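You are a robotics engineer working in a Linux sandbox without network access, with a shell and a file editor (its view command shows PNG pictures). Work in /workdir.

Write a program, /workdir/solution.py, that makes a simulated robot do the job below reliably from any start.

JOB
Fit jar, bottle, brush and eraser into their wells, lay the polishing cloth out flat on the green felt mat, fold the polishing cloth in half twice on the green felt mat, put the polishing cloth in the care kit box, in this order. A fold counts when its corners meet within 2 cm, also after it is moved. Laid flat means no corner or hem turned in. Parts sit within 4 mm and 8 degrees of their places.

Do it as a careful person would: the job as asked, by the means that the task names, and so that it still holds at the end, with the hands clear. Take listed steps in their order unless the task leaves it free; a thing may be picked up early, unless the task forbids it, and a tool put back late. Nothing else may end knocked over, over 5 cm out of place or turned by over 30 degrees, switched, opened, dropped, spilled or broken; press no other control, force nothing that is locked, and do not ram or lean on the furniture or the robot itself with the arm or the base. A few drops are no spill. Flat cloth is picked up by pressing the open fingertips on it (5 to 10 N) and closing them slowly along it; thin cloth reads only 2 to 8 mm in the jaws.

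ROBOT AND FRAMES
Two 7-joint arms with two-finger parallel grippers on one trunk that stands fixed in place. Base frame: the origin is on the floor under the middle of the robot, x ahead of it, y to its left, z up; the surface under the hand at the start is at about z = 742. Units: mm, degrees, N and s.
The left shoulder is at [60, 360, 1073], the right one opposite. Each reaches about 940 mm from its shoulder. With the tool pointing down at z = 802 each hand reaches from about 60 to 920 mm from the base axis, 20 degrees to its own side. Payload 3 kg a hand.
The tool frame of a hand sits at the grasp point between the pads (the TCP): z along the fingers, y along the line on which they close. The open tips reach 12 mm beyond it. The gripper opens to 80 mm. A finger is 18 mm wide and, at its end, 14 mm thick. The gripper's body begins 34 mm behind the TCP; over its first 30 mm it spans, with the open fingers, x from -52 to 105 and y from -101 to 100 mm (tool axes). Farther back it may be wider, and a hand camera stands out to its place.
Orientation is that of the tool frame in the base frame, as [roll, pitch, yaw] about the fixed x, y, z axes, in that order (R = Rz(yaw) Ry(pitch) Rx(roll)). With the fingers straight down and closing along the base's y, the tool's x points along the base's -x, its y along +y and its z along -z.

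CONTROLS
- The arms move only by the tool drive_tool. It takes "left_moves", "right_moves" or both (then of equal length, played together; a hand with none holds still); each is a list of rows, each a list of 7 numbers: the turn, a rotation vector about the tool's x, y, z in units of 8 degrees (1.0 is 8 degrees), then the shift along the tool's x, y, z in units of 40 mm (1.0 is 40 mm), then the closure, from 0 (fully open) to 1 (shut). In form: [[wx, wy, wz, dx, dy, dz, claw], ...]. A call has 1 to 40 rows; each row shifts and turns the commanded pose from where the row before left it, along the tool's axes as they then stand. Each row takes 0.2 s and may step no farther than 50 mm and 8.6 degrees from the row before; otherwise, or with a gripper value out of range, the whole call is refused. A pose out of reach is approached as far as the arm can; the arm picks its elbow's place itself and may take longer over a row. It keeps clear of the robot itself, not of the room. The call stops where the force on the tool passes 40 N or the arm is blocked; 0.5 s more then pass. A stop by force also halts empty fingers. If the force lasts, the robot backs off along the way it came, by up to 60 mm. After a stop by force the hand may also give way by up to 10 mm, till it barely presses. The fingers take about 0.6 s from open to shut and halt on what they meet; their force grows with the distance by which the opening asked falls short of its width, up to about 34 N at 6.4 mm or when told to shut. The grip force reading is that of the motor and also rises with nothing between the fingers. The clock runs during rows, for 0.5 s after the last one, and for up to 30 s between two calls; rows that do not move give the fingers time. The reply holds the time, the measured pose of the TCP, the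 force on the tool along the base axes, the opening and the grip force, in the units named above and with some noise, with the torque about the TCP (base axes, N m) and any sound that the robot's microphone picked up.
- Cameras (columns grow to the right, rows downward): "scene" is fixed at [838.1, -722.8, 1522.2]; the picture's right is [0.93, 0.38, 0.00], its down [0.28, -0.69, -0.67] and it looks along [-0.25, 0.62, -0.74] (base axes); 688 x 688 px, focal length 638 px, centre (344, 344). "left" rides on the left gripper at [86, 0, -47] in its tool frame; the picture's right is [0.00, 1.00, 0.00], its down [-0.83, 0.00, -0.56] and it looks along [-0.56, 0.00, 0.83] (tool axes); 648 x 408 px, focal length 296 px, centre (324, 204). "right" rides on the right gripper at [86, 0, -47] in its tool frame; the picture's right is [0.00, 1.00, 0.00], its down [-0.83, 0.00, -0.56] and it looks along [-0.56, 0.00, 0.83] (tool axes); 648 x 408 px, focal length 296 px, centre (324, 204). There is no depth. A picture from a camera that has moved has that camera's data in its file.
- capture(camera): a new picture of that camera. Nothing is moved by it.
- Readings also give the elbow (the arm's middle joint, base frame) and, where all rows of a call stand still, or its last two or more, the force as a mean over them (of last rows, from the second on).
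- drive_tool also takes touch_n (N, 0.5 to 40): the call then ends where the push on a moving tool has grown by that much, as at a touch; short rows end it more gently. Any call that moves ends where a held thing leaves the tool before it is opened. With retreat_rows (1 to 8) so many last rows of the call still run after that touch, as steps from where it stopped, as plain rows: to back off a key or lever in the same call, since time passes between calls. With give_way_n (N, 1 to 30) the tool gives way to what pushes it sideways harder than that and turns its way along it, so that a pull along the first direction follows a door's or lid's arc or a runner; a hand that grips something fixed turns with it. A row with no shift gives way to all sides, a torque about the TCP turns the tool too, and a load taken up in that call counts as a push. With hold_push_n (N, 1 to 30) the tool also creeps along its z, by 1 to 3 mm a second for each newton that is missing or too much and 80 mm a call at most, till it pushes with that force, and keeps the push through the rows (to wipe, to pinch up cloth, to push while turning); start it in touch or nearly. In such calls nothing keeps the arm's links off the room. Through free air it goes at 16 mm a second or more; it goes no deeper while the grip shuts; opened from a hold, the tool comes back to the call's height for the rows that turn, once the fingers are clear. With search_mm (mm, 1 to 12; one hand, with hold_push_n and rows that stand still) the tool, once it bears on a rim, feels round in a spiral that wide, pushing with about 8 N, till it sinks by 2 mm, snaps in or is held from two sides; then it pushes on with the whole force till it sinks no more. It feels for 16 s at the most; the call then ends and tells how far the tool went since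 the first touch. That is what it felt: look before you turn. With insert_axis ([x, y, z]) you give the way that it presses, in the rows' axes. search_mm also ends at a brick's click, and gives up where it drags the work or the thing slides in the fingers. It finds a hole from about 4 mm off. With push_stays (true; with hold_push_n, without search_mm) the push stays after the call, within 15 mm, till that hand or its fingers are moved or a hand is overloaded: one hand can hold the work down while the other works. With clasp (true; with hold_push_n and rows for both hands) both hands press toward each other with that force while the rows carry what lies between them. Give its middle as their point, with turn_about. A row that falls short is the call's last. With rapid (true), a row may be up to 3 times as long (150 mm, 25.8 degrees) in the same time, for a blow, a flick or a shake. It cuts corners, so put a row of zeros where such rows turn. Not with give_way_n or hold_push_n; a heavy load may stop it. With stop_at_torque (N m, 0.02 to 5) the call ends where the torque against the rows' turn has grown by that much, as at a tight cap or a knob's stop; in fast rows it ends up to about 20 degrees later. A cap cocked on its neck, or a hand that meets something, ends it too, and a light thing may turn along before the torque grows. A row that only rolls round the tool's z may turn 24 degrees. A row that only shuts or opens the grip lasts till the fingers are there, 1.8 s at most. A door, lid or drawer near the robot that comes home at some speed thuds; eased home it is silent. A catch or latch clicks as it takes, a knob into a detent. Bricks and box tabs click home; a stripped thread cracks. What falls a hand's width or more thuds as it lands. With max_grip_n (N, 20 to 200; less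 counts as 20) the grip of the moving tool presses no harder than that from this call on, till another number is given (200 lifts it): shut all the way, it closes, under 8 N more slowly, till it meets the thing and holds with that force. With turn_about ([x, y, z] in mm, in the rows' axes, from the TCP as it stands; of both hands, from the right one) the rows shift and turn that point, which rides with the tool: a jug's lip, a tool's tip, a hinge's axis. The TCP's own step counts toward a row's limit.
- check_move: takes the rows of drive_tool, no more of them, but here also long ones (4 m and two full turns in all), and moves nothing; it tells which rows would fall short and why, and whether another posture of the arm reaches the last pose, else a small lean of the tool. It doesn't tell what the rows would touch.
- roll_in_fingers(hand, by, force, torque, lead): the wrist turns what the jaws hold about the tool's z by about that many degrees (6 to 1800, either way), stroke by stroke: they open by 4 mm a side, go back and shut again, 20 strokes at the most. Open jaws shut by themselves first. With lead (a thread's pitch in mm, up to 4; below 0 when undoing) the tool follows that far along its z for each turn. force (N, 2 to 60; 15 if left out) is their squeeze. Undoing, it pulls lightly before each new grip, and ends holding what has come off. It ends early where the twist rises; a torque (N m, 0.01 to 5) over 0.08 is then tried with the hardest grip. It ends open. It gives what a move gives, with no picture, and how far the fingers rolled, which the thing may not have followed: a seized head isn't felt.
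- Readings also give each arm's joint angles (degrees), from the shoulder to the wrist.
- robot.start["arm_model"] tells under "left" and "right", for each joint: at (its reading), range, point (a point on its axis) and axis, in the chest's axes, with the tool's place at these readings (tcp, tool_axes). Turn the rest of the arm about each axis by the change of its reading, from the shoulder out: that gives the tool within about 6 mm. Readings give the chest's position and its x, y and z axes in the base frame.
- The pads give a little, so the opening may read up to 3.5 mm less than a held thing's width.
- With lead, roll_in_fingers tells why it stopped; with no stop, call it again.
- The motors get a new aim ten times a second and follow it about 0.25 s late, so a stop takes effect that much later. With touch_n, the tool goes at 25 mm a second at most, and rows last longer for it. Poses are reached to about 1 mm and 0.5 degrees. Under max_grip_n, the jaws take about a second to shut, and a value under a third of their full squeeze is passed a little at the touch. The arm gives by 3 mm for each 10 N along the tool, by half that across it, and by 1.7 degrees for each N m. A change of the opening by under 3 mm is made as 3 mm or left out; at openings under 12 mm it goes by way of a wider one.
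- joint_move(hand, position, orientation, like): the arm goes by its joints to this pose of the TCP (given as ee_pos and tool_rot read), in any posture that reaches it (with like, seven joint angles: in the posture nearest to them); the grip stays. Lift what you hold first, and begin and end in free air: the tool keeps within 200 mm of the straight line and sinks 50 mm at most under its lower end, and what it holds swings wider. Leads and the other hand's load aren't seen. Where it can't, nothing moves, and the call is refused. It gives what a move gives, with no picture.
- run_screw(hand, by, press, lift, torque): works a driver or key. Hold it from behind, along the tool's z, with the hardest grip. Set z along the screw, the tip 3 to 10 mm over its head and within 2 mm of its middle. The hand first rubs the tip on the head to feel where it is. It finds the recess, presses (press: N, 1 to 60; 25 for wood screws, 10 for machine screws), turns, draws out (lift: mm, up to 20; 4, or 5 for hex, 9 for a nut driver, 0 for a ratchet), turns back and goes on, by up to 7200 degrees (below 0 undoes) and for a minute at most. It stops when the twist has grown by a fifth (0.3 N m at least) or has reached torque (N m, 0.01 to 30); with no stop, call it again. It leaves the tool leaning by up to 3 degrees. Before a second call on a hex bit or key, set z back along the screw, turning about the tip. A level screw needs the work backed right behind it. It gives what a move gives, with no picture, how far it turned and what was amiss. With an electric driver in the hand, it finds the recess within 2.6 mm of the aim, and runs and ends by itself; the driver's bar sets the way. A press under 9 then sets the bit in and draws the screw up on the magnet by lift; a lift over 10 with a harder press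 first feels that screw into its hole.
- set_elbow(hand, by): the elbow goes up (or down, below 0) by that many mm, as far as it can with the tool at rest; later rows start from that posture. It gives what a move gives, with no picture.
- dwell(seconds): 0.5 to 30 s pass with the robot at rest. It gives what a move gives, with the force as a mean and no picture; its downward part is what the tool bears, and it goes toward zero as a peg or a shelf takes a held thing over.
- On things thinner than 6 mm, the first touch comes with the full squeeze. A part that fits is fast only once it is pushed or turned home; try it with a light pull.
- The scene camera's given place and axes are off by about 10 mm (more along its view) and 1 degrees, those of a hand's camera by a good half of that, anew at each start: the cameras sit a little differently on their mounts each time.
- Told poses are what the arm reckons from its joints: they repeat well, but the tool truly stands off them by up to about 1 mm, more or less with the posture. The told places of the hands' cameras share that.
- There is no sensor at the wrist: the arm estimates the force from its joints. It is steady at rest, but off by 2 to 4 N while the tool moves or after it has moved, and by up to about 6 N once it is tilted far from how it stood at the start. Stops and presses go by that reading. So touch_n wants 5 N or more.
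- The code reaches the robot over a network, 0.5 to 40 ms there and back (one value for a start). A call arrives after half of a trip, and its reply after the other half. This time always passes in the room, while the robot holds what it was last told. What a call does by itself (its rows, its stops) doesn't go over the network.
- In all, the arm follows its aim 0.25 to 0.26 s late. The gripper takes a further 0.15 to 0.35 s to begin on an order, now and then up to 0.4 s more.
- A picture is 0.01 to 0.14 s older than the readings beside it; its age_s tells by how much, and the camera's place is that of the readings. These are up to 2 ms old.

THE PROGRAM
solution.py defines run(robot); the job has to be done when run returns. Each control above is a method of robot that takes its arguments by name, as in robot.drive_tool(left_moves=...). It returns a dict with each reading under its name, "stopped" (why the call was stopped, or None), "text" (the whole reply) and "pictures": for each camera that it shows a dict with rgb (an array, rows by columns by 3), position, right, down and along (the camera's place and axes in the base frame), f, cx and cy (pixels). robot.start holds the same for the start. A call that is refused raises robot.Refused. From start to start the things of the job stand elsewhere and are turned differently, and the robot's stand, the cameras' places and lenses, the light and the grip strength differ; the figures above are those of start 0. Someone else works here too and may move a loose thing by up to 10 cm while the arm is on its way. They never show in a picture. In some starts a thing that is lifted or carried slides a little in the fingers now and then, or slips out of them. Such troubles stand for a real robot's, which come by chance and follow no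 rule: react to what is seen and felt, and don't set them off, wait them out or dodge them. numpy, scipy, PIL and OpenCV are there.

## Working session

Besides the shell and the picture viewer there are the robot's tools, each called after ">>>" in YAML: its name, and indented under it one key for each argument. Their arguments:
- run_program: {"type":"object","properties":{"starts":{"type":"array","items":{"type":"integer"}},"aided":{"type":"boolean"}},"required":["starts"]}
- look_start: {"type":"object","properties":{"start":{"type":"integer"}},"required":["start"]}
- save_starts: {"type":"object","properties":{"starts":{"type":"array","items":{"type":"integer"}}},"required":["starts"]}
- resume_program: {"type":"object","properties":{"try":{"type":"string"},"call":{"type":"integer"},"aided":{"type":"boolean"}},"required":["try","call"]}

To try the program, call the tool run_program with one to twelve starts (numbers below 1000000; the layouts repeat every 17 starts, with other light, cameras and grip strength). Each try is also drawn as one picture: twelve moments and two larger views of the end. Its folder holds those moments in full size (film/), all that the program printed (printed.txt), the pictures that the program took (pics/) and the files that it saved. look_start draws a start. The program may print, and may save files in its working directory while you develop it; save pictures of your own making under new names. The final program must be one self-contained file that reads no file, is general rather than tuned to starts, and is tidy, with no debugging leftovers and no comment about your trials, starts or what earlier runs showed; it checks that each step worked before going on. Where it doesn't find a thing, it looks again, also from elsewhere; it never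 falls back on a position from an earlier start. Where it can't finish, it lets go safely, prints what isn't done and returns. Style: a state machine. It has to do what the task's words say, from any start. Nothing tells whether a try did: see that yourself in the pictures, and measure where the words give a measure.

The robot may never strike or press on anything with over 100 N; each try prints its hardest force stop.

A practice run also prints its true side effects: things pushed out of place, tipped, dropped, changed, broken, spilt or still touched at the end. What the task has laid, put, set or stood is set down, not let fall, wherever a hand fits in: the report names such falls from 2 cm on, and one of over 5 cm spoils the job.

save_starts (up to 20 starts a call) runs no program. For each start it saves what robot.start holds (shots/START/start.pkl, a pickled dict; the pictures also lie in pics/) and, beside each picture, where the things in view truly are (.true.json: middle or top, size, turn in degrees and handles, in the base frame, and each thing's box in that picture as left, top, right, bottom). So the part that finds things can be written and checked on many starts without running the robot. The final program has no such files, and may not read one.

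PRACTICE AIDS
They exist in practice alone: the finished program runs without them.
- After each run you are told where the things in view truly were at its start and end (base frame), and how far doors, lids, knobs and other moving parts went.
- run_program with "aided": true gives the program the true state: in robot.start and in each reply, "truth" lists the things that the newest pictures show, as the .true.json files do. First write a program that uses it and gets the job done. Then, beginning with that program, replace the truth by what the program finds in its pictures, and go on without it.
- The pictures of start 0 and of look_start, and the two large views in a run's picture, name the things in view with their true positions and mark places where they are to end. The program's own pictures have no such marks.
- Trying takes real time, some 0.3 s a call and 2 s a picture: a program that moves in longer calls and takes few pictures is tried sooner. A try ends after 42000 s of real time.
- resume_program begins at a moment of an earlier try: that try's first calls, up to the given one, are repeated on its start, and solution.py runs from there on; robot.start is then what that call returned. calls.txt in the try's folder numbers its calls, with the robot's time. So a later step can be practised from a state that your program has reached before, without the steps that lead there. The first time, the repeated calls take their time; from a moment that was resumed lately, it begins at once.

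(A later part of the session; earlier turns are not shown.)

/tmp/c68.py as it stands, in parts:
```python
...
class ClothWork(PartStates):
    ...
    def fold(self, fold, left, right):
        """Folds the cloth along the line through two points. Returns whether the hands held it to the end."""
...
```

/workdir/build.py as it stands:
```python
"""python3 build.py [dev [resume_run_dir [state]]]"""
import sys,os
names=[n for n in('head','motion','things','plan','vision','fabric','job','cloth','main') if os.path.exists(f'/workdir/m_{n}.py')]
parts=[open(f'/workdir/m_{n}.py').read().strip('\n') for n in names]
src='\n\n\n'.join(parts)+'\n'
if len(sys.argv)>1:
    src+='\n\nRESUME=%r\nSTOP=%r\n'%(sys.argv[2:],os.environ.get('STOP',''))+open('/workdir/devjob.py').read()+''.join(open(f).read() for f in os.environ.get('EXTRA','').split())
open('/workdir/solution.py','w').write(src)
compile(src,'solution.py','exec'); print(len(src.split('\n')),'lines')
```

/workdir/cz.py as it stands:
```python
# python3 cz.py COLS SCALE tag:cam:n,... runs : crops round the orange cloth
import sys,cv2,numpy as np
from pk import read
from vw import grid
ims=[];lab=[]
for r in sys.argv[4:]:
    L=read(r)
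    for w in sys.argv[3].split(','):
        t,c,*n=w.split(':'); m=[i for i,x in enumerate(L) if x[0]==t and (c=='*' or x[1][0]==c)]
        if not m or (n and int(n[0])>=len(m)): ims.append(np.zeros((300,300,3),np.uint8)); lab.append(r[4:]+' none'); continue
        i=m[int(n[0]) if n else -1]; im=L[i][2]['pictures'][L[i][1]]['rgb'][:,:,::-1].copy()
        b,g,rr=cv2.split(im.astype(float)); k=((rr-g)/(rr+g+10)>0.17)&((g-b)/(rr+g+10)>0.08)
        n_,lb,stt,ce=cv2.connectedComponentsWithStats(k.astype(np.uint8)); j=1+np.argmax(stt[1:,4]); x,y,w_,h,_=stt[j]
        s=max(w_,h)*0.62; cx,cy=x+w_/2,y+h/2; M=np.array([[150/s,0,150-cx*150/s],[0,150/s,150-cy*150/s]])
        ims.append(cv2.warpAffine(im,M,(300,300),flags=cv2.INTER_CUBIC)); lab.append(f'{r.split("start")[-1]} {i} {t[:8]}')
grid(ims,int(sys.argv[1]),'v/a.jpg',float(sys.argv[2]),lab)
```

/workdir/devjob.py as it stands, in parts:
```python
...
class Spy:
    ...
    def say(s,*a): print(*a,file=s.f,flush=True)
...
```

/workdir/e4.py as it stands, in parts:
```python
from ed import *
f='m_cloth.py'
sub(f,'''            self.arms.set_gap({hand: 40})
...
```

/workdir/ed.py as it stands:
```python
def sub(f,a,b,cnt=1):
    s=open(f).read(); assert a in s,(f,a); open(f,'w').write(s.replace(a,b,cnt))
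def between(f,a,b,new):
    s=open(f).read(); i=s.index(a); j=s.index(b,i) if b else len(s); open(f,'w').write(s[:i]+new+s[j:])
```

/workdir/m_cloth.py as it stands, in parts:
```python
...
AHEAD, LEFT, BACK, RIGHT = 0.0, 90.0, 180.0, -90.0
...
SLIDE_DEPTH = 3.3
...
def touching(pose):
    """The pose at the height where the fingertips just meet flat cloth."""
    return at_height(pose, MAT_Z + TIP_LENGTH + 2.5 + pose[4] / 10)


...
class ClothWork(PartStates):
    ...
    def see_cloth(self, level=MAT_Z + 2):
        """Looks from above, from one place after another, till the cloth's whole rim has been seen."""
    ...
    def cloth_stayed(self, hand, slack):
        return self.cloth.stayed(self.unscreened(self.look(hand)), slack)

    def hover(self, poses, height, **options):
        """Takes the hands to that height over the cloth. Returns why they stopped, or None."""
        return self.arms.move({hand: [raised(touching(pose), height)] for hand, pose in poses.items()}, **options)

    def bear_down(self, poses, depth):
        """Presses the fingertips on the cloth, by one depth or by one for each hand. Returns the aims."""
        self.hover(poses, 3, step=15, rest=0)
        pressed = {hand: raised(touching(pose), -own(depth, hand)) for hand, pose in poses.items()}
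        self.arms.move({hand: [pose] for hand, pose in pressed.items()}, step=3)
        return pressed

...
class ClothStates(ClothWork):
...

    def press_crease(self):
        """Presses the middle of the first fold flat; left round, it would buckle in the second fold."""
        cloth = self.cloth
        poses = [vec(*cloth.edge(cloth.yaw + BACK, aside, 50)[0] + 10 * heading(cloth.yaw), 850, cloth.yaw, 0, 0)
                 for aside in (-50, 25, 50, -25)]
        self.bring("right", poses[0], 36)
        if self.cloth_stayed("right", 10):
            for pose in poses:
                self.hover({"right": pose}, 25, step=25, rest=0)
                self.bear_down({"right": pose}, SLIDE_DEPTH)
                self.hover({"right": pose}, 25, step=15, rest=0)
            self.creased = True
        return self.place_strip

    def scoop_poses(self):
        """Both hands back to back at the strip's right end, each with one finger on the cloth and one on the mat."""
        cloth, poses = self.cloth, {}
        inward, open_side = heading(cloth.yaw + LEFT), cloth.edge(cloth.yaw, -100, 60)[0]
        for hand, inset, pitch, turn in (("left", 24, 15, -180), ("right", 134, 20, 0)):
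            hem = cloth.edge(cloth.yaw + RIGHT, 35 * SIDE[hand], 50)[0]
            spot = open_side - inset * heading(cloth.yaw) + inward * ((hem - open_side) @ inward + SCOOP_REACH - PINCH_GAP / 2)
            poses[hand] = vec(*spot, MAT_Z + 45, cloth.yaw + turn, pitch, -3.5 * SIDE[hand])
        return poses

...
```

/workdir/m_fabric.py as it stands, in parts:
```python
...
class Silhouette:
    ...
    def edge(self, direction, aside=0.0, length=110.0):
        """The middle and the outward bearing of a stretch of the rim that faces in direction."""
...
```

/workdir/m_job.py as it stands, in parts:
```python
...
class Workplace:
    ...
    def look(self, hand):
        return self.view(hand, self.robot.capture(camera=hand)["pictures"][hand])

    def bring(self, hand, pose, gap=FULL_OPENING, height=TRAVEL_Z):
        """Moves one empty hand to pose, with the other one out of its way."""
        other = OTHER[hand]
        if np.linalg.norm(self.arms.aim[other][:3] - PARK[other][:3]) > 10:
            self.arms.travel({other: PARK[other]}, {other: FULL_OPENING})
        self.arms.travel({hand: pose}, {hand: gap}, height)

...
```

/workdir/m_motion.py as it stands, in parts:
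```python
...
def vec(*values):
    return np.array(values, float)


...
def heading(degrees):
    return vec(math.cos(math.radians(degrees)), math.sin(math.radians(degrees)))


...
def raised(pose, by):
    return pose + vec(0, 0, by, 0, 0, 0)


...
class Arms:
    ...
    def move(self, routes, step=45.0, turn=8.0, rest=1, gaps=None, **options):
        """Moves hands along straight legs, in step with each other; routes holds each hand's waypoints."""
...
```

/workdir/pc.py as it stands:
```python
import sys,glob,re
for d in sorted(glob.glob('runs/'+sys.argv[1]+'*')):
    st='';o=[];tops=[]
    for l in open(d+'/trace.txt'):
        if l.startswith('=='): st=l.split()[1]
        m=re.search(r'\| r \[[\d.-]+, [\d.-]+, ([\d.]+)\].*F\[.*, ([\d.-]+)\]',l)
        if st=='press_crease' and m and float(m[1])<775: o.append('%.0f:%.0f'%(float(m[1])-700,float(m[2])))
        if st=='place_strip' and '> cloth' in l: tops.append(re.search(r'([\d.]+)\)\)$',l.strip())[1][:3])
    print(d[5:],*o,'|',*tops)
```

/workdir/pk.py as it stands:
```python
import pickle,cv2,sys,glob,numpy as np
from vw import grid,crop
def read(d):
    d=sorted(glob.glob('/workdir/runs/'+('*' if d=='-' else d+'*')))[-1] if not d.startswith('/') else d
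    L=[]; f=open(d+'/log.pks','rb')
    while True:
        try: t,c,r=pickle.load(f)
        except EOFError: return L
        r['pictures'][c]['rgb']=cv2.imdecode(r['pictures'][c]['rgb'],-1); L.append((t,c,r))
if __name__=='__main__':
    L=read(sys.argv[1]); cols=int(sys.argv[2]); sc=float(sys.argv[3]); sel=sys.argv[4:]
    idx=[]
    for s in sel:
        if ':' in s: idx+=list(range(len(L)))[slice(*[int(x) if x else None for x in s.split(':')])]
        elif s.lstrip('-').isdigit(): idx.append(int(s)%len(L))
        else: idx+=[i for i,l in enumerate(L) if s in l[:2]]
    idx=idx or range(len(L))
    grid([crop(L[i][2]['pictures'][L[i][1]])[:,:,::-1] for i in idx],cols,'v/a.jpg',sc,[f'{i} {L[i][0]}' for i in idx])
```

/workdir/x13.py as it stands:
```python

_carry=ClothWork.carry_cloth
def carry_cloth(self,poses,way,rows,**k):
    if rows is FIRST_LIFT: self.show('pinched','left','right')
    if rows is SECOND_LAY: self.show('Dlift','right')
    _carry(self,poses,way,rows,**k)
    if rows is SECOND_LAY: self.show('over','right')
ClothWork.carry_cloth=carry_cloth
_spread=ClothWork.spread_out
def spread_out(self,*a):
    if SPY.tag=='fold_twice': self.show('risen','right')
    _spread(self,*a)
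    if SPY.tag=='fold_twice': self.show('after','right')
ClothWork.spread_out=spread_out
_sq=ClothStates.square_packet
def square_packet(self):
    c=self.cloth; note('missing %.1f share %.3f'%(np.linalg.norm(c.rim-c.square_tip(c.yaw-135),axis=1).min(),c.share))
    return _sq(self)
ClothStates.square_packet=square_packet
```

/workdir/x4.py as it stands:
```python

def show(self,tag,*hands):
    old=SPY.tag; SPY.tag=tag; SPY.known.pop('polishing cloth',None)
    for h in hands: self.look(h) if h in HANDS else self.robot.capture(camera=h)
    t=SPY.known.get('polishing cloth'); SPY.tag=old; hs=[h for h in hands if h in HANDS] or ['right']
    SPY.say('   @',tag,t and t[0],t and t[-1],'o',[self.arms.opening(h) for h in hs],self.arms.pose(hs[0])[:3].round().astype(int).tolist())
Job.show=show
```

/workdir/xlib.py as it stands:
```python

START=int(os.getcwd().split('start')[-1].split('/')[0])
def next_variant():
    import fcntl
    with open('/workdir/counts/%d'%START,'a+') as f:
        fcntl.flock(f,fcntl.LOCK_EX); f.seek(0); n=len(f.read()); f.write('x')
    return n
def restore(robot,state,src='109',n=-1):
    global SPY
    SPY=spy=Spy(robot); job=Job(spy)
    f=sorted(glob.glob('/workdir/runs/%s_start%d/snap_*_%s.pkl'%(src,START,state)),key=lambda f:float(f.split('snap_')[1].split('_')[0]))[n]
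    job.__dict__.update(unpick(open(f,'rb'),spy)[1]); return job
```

View /workdir/v/a.jpg

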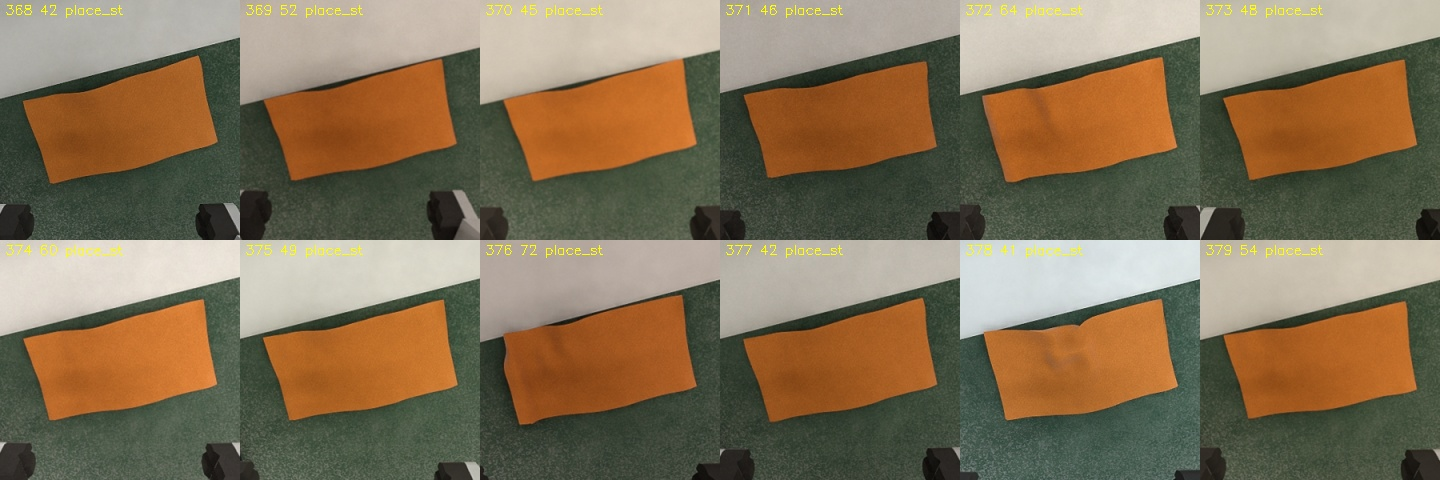

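```bash
cd /workdir; cat > x24.py <<'E'

def iron(self,inside,lean,step,asides):
    cloth=self.cloth; arms=self.arms; h=heading(cloth.yaw)
    poses=[vec(*cloth.edge(cloth.yaw+BACK,a,50)[0]+inside*h,850,cloth.yaw,0,0) for a in asides]
    self.bring('right',poses[0],36); self.look('right')
    for p in poses:
        self.hover({'right':p+vec(*lean*h,0,0,0,0)},25,step=25,rest=0)
        self.hover({'right':p},3,step=step,rest=0)
        arms.move({'right':[raised(touching(p),-SLIDE_DEPTH)]},step=3)
        self.hover({'right':p},25,step=15,rest=0)
    self.creased=True
def run(robot):
    self=restore(robot,'press_crease','142',0); arms=self.arms; arms.reading=robot.start; V=next_variant(); print('variant',V)
    SPY.tag='press_crease'; SPY.say('== press_crease')
    iron(self,*[(10,0,15,(-50,25,50,-25)),(10,15,8,(-50,25,50,-25)),(18,0,8,(-50,25,50,-25)),(10,0,8,(-65,-40,-15,65,40,15)),(10,-12,8,(-50,25,50,-25))][V])
    SPY.tag='place_strip'; SPY.say('== place_strip'); self.see_cloth()
E
rm -rf counts; mkdir counts; EXTRA="x4.py x13.py xlib.py x24.py" python3 build.py dev; ls runs/142_start378 | grep snap | grep press
```

```text
2048 lines
snap_237.2_032_press_crease.pkl
```

>>> resume_program:
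  try: "142_start378"
  call: 169
  aided: true

```text
start 378: the program ran to its end; ended at 273 s after 27 calls; force stops 0; side effects: none; picture: runs/143_start378/film.png
truly, at the start (base frame, mm): shoe cream jar middle [574.0, 50.0, 763.0], turned 173.0 degrees; sole wash bottle middle [753.0, 34.0, 788.0], turned 107.0 degrees; polish brush middle [727.0, -106.0, 760.0], turned 113.0 degrees; suede eraser middle [575.0, -182.0, 758.0], turned 45.0 degrees; polishing cloth middle [705.0, 216.0, 753.0], its own corners [[593.0, 294.0, 744.0], [530.0, 177.0, 743.0], [818.0, 170.0, 743.0], [873.0, 269.0, 750.0]], 38% lying open; green felt mat top [710.0, -65.0, 742.0], turned 90.0 degrees; care kit box top [616.0, -370.0, 746.0], turned -90.0 degrees; care kit box middle [655.0, -370.0, 755.0], turned -90.0 degrees; harbour style block middle [642.0, 495.0, 754.0], turned -87.0 degrees; number one cube middle [580.0, 490.0, 754.0], turned -96.0 degrees; sale header middle [780.0, 510.0, 781.0], turned -90.0 degrees; header rack middle [780.0, 510.0, 750.0], turned -90.0 degrees
truly, at the end (base frame, mm): shoe cream jar middle [758.0, -304.0, 771.0], turned 173.0 degrees; sole wash bottle middle [758.0, -361.0, 796.0], turned 108.0 degrees; polish brush middle [773.0, -427.0, 768.0], turned 90.0 degrees; suede eraser middle [735.0, -427.0, 766.0], turned 90.0 degrees; polishing cloth middle [593.0, 111.0, 744.0], its own corners [[669.0, 257.0, 743.0], [651.0, -45.0, 744.0], [653.0, -44.0, 745.0], [669.0, 261.0, 745.0]], 51% lying open; green felt mat top [710.0, -65.0, 742.0], turned 90.0 degrees; care kit box top [616.0, -370.0, 746.0], turned -90.0 degrees; care kit box middle [655.0, -370.0, 755.0], turned -90.0 degrees
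variant 0
```

>>> resume_program:
  try: "142_start378"
  call: 169
  aided: true

```text
start 378: the program ran to its end; ended at 273 s after 27 calls; force stops 0; side effects: none; picture: runs/144_start378/film.png
truly, at the start (base frame, mm): shoe cream jar middle [574.0, 50.0, 763.0], turned 173.0 degrees; sole wash bottle middle [753.0, 34.0, 788.0], turned 107.0 degrees; polish brush middle [727.0, -106.0, 760.0], turned 113.0 degrees; suede eraser middle [575.0, -182.0, 758.0], turned 45.0 degrees; polishing cloth middle [705.0, 216.0, 753.0], its own corners [[593.0, 294.0, 744.0], [530.0, 177.0, 743.0], [818.0, 170.0, 743.0], [873.0, 269.0, 750.0]], 38% lying open; green felt mat top [710.0, -65.0, 742.0], turned 90.0 degrees; care kit box top [616.0, -370.0, 746.0], turned -90.0 degrees; care kit box middle [655.0, -370.0, 755.0], turned -90.0 degrees; harbour style block middle [642.0, 495.0, 754.0], turned -87.0 degrees; number one cube middle [580.0, 490.0, 754.0], turned -96.0 degrees; sale header middle [780.0, 510.0, 781.0], turned -90.0 degrees; header rack middle [780.0, 510.0, 750.0], turned -90.0 degrees
truly, at the end (base frame, mm): shoe cream jar middle [758.0, -304.0, 771.0], turned 173.0 degrees; sole wash bottle middle [758.0, -361.0, 796.0], turned 108.0 degrees; polish brush middle [773.0, -427.0, 768.0], turned 90.0 degrees; suede eraser middle [735.0, -427.0, 766.0], turned 90.0 degrees; polishing cloth middle [597.0, 110.0, 744.0], its own corners [[672.0, 258.0, 743.0], [661.0, -47.0, 744.0], [661.0, -40.0, 745.0], [674.0, 261.0, 745.0]], 52% lying open; green felt mat top [710.0, -65.0, 742.0], turned 90.0 degrees; care kit box top [616.0, -370.0, 746.0], turned -90.0 degrees; care kit box middle [655.0, -370.0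, 755.0], turned -90.0 degrees
variant 1
```

>>> resume_program:
  try: "142_start378"
  call: 169
  aided: true

```text
start 378: the program ran to its end; ended at 273 s after 27 calls; force stops 0; side effects: none; picture: runs/145_start378/film.png
truly, at the start (base frame, mm): shoe cream jar middle [574.0, 50.0, 763.0], turned 173.0 degrees; sole wash bottle middle [753.0, 34.0, 788.0], turned 107.0 degrees; polish brush middle [727.0, -106.0, 760.0], turned 113.0 degrees; suede eraser middle [575.0, -182.0, 758.0], turned 45.0 degrees; polishing cloth middle [705.0, 216.0, 753.0], its own corners [[593.0, 294.0, 744.0], [530.0, 177.0, 743.0], [818.0, 170.0, 743.0], [873.0, 269.0, 750.0]], 38% lying open; green felt mat top [710.0, -65.0, 742.0], turned 90.0 degrees; care kit box top [616.0, -370.0, 746.0], turned -90.0 degrees; care kit box middle [655.0, -370.0, 755.0], turned -90.0 degrees; harbour style block middle [642.0, 495.0, 754.0], turned -87.0 degrees; number one cube middle [580.0, 490.0, 754.0], turned -96.0 degrees; sale header middle [780.0, 510.0, 781.0], turned -90.0 degrees; header rack middle [780.0, 510.0, 750.0], turned -90.0 degrees
truly, at the end (base frame, mm): shoe cream jar middle [758.0, -304.0, 771.0], turned 173.0 degrees; sole wash bottle middle [758.0, -361.0, 796.0], turned 108.0 degrees; polish brush middle [773.0, -427.0, 768.0], turned 90.0 degrees; suede eraser middle [735.0, -427.0, 766.0], turned 90.0 degrees; polishing cloth middle [596.0, 111.0, 744.0], its own corners [[672.0, 258.0, 743.0], [659.0, -47.0, 744.0], [659.0, -41.0, 745.0], [676.0, 261.0, 745.0]], 52% lying open; green felt mat top [710.0, -65.0, 742.0], turned 90.0 degrees; care kit box top [616.0, -370.0, 746.0], turned -90.0 degrees; care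 kit box middle [655.0, -370.0, 755.0], turned -90.0 degrees
variant 2
```

>>> resume_program:
  try: "142_start378"
  call: 169
  aided: true

```text
start 378: the program ran to its end; ended at 283 s after 35 calls; force stops 0; side effects: none; picture: runs/146_start378/film.png
truly, at the start (base frame, mm): shoe cream jar middle [574.0, 50.0, 763.0], turned 173.0 degrees; sole wash bottle middle [753.0, 34.0, 788.0], turned 107.0 degrees; polish brush middle [727.0, -106.0, 760.0], turned 113.0 degrees; suede eraser middle [575.0, -182.0, 758.0], turned 45.0 degrees; polishing cloth middle [705.0, 216.0, 753.0], its own corners [[593.0, 294.0, 744.0], [530.0, 177.0, 743.0], [818.0, 170.0, 743.0], [873.0, 269.0, 750.0]], 38% lying open; green felt mat top [710.0, -65.0, 742.0], turned 90.0 degrees; care kit box top [616.0, -370.0, 746.0], turned -90.0 degrees; care kit box middle [655.0, -370.0, 755.0], turned -90.0 degrees; harbour style block middle [642.0, 495.0, 754.0], turned -87.0 degrees; number one cube middle [580.0, 490.0, 754.0], turned -96.0 degrees; sale header middle [780.0, 510.0, 781.0], turned -90.0 degrees; header rack middle [780.0, 510.0, 750.0], turned -90.0 degrees
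truly, at the end (base frame, mm): shoe cream jar middle [758.0, -304.0, 771.0], turned 173.0 degrees; sole wash bottle middle [758.0, -361.0, 796.0], turned 108.0 degrees; polish brush middle [773.0, -427.0, 768.0], turned 90.0 degrees; suede eraser middle [735.0, -427.0, 766.0], turned 90.0 degrees; polishing cloth middle [599.0, 110.0, 744.0], its own corners [[672.0, 259.0, 743.0], [661.0, -47.0, 744.0], [663.0, -42.0, 745.0], [677.0, 262.0, 745.0]], 53% lying open; green felt mat top [710.0, -65.0, 742.0], turned 90.0 degrees; care kit box top [616.0, -370.0, 746.0], turned -90.0 degrees; care kit box middle [655.0, -370.0, 755.0], turned -90.0 degrees
variant 3
```

>>> resume_program:
  try: "142_start378"
  call: 169
  aided: true

```text
start 378: the program ran to its end; ended at 273 s after 27 calls; force stops 0; side effects: none; picture: runs/147_start378/film.png
truly, at the start (base frame, mm): shoe cream jar middle [574.0, 50.0, 763.0], turned 173.0 degrees; sole wash bottle middle [753.0, 34.0, 788.0], turned 107.0 degrees; polish brush middle [727.0, -106.0, 760.0], turned 113.0 degrees; suede eraser middle [575.0, -182.0, 758.0], turned 45.0 degrees; polishing cloth middle [705.0, 216.0, 753.0], its own corners [[593.0, 294.0, 744.0], [530.0, 177.0, 743.0], [818.0, 170.0, 743.0], [873.0, 269.0, 750.0]], 38% lying open; green felt mat top [710.0, -65.0, 742.0], turned 90.0 degrees; care kit box top [616.0, -370.0, 746.0], turned -90.0 degrees; care kit box middle [655.0, -370.0, 755.0], turned -90.0 degrees; harbour style block middle [642.0, 495.0, 754.0], turned -87.0 degrees; number one cube middle [580.0, 490.0, 754.0], turned -96.0 degrees; sale header middle [780.0, 510.0, 781.0], turned -90.0 degrees; header rack middle [780.0, 510.0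, 750.0], turned -90.0 degrees
truly, at the end (base frame, mm): shoe cream jar middle [758.0, -304.0, 771.0], turned 173.0 degrees; sole wash bottle middle [758.0, -361.0, 796.0], turned 108.0 degrees; polish brush middle [773.0, -427.0, 768.0], turned 90.0 degrees; suede eraser middle [735.0, -427.0, 766.0], turned 90.0 degrees; polishing cloth middle [595.0, 110.0, 745.0], its own corners [[667.0, 258.0, 743.0], [657.0, -44.0, 745.0], [660.0, -43.0, 745.0], [672.0, 264.0, 744.0]], 52% lying open; green felt mat top [710.0, -65.0, 742.0], turned 90.0 degrees; care kit box top [616.0, -370.0, 746.0], turned -90.0 degrees; care kit box middle [655.0, -370.0, 755.0], turned -90.0 degrees
variant 4
```

```bash
cd /workdir; for r in 143 144 145 146 147; do python3 pc.py ${r}_; grep -h "> cloth" runs/${r}_*/trace.txt | cut -c1-200; done; python3 cz.py 5 1 'place_strip:*' $(cd runs; ls -d 14[3-7]_*)
```

```text
143_start378 66:12 56:8 59:1 56:8 59:1 56:9 58:-0 56:8 | 758
   > cloth share 0.510 yaw -4.3 [594. 110.] [[521, 257], [499, -30], [653, -46], [671, 260]] [288, 155, 307, 150, 331, 337] TRUE ([303, 2, 305, 4, 301, 307], (0.51, 758.0))
144_start378 59:0 56:8 58:1 56:8 59:-1 56:9 58:0 56:9 | 754
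   > cloth share 0.524 yaw -3.6 [595. 110.] [[529, 267], [507, -38], [661, -47], [676, 262]] [306, 154, 309, 147, 341, 344] TRUE ([305, 7, 301, 4, 298, 308], (0.52, 754.0))
145_start378 59:1 56:8 59:1 56:9 59:0 56:9 59:0 56:9 | 756
   > cloth share 0.523 yaw -4.3 [595. 110.] [[528, 265], [504, -36], [658, -49], [678, 260]] [302, 155, 310, 150, 340, 343] TRUE ([305, 6, 302, 5, 299, 308], (0.52, 756.0))
146_start378 59:-0 56:7 59:-0 56:8 58:1 56:8 59:1 56:9 59:-0 56:9 59:-0 56:8 | 757
   > cloth share 0.523 yaw -3.8 [598. 109.] [[529, 265], [507, -37], [662, -47], [679, 261]] [303, 155, 308, 150, 339, 344] TRUE ([306, 5, 304, 6, 301, 309], (0.53, 757.0))
147_start378 59:0 56:8 59:1 56:7 58:-1 56:8 59:0 56:8 | 762
   > cloth share 0.516 yaw -3.4 [596. 109.] [[522, 265], [504, -37], [660, -45], [673, 263]] [303, 156, 308, 151, 339, 344] TRUE ([302, 3, 307, 8, 301, 308], (0.52, 762.0))
```

View /workdir/v/a.jpg

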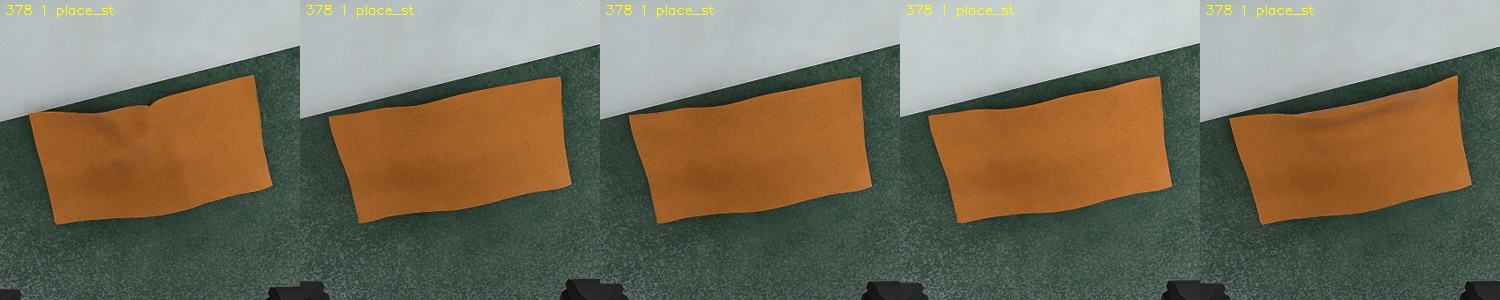

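```bash
cd /workdir; python3 - <<'E'
from ed import *
between('m_cloth.py','    def press_crease','    def scoop_poses','''    def press_crease(self):
        """Presses the middle of the first fold flat, at a slant toward it; left round, it buckles in the second fold."""
        cloth, inward = self.cloth, vec(*heading(self.cloth.yaw), 0, 0, 0, 0)
        poses = [vec(*cloth.edge(cloth.yaw + BACK, aside, 50)[0], 850, cloth.yaw, 0, 0) + 11 * inward for aside in (-50, -25, 50, 25)]
        self.bring("right", poses[0], 36)
        if self.cloth_stayed("right", 10):
            for pose in poses:
                self.hover({"right": pose + 15 * inward}, 25, step=25, rest=0)
                self.bear_down({"right": pose}, SLIDE_DEPTH, step=8)
                self.hover({"right": pose}, 25, step=15, rest=0)
            self.creased = True
        return self.place_strip

''')
sub('m_cloth.py','def bear_down(self, poses, depth):','def bear_down(self, poses, depth, step=15):')
sub('m_cloth.py','self.hover(poses, 3, step=15, rest=0)','self.hover(poses, 3, step=step, rest=0)')
sub('m_cloth.py','(-50, -25, 50, 25)','(-50, 25, 50, -25)')
E
EXTRA="x4.py x13.py" python3 build.py dev
```

```text
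2019 lines
```

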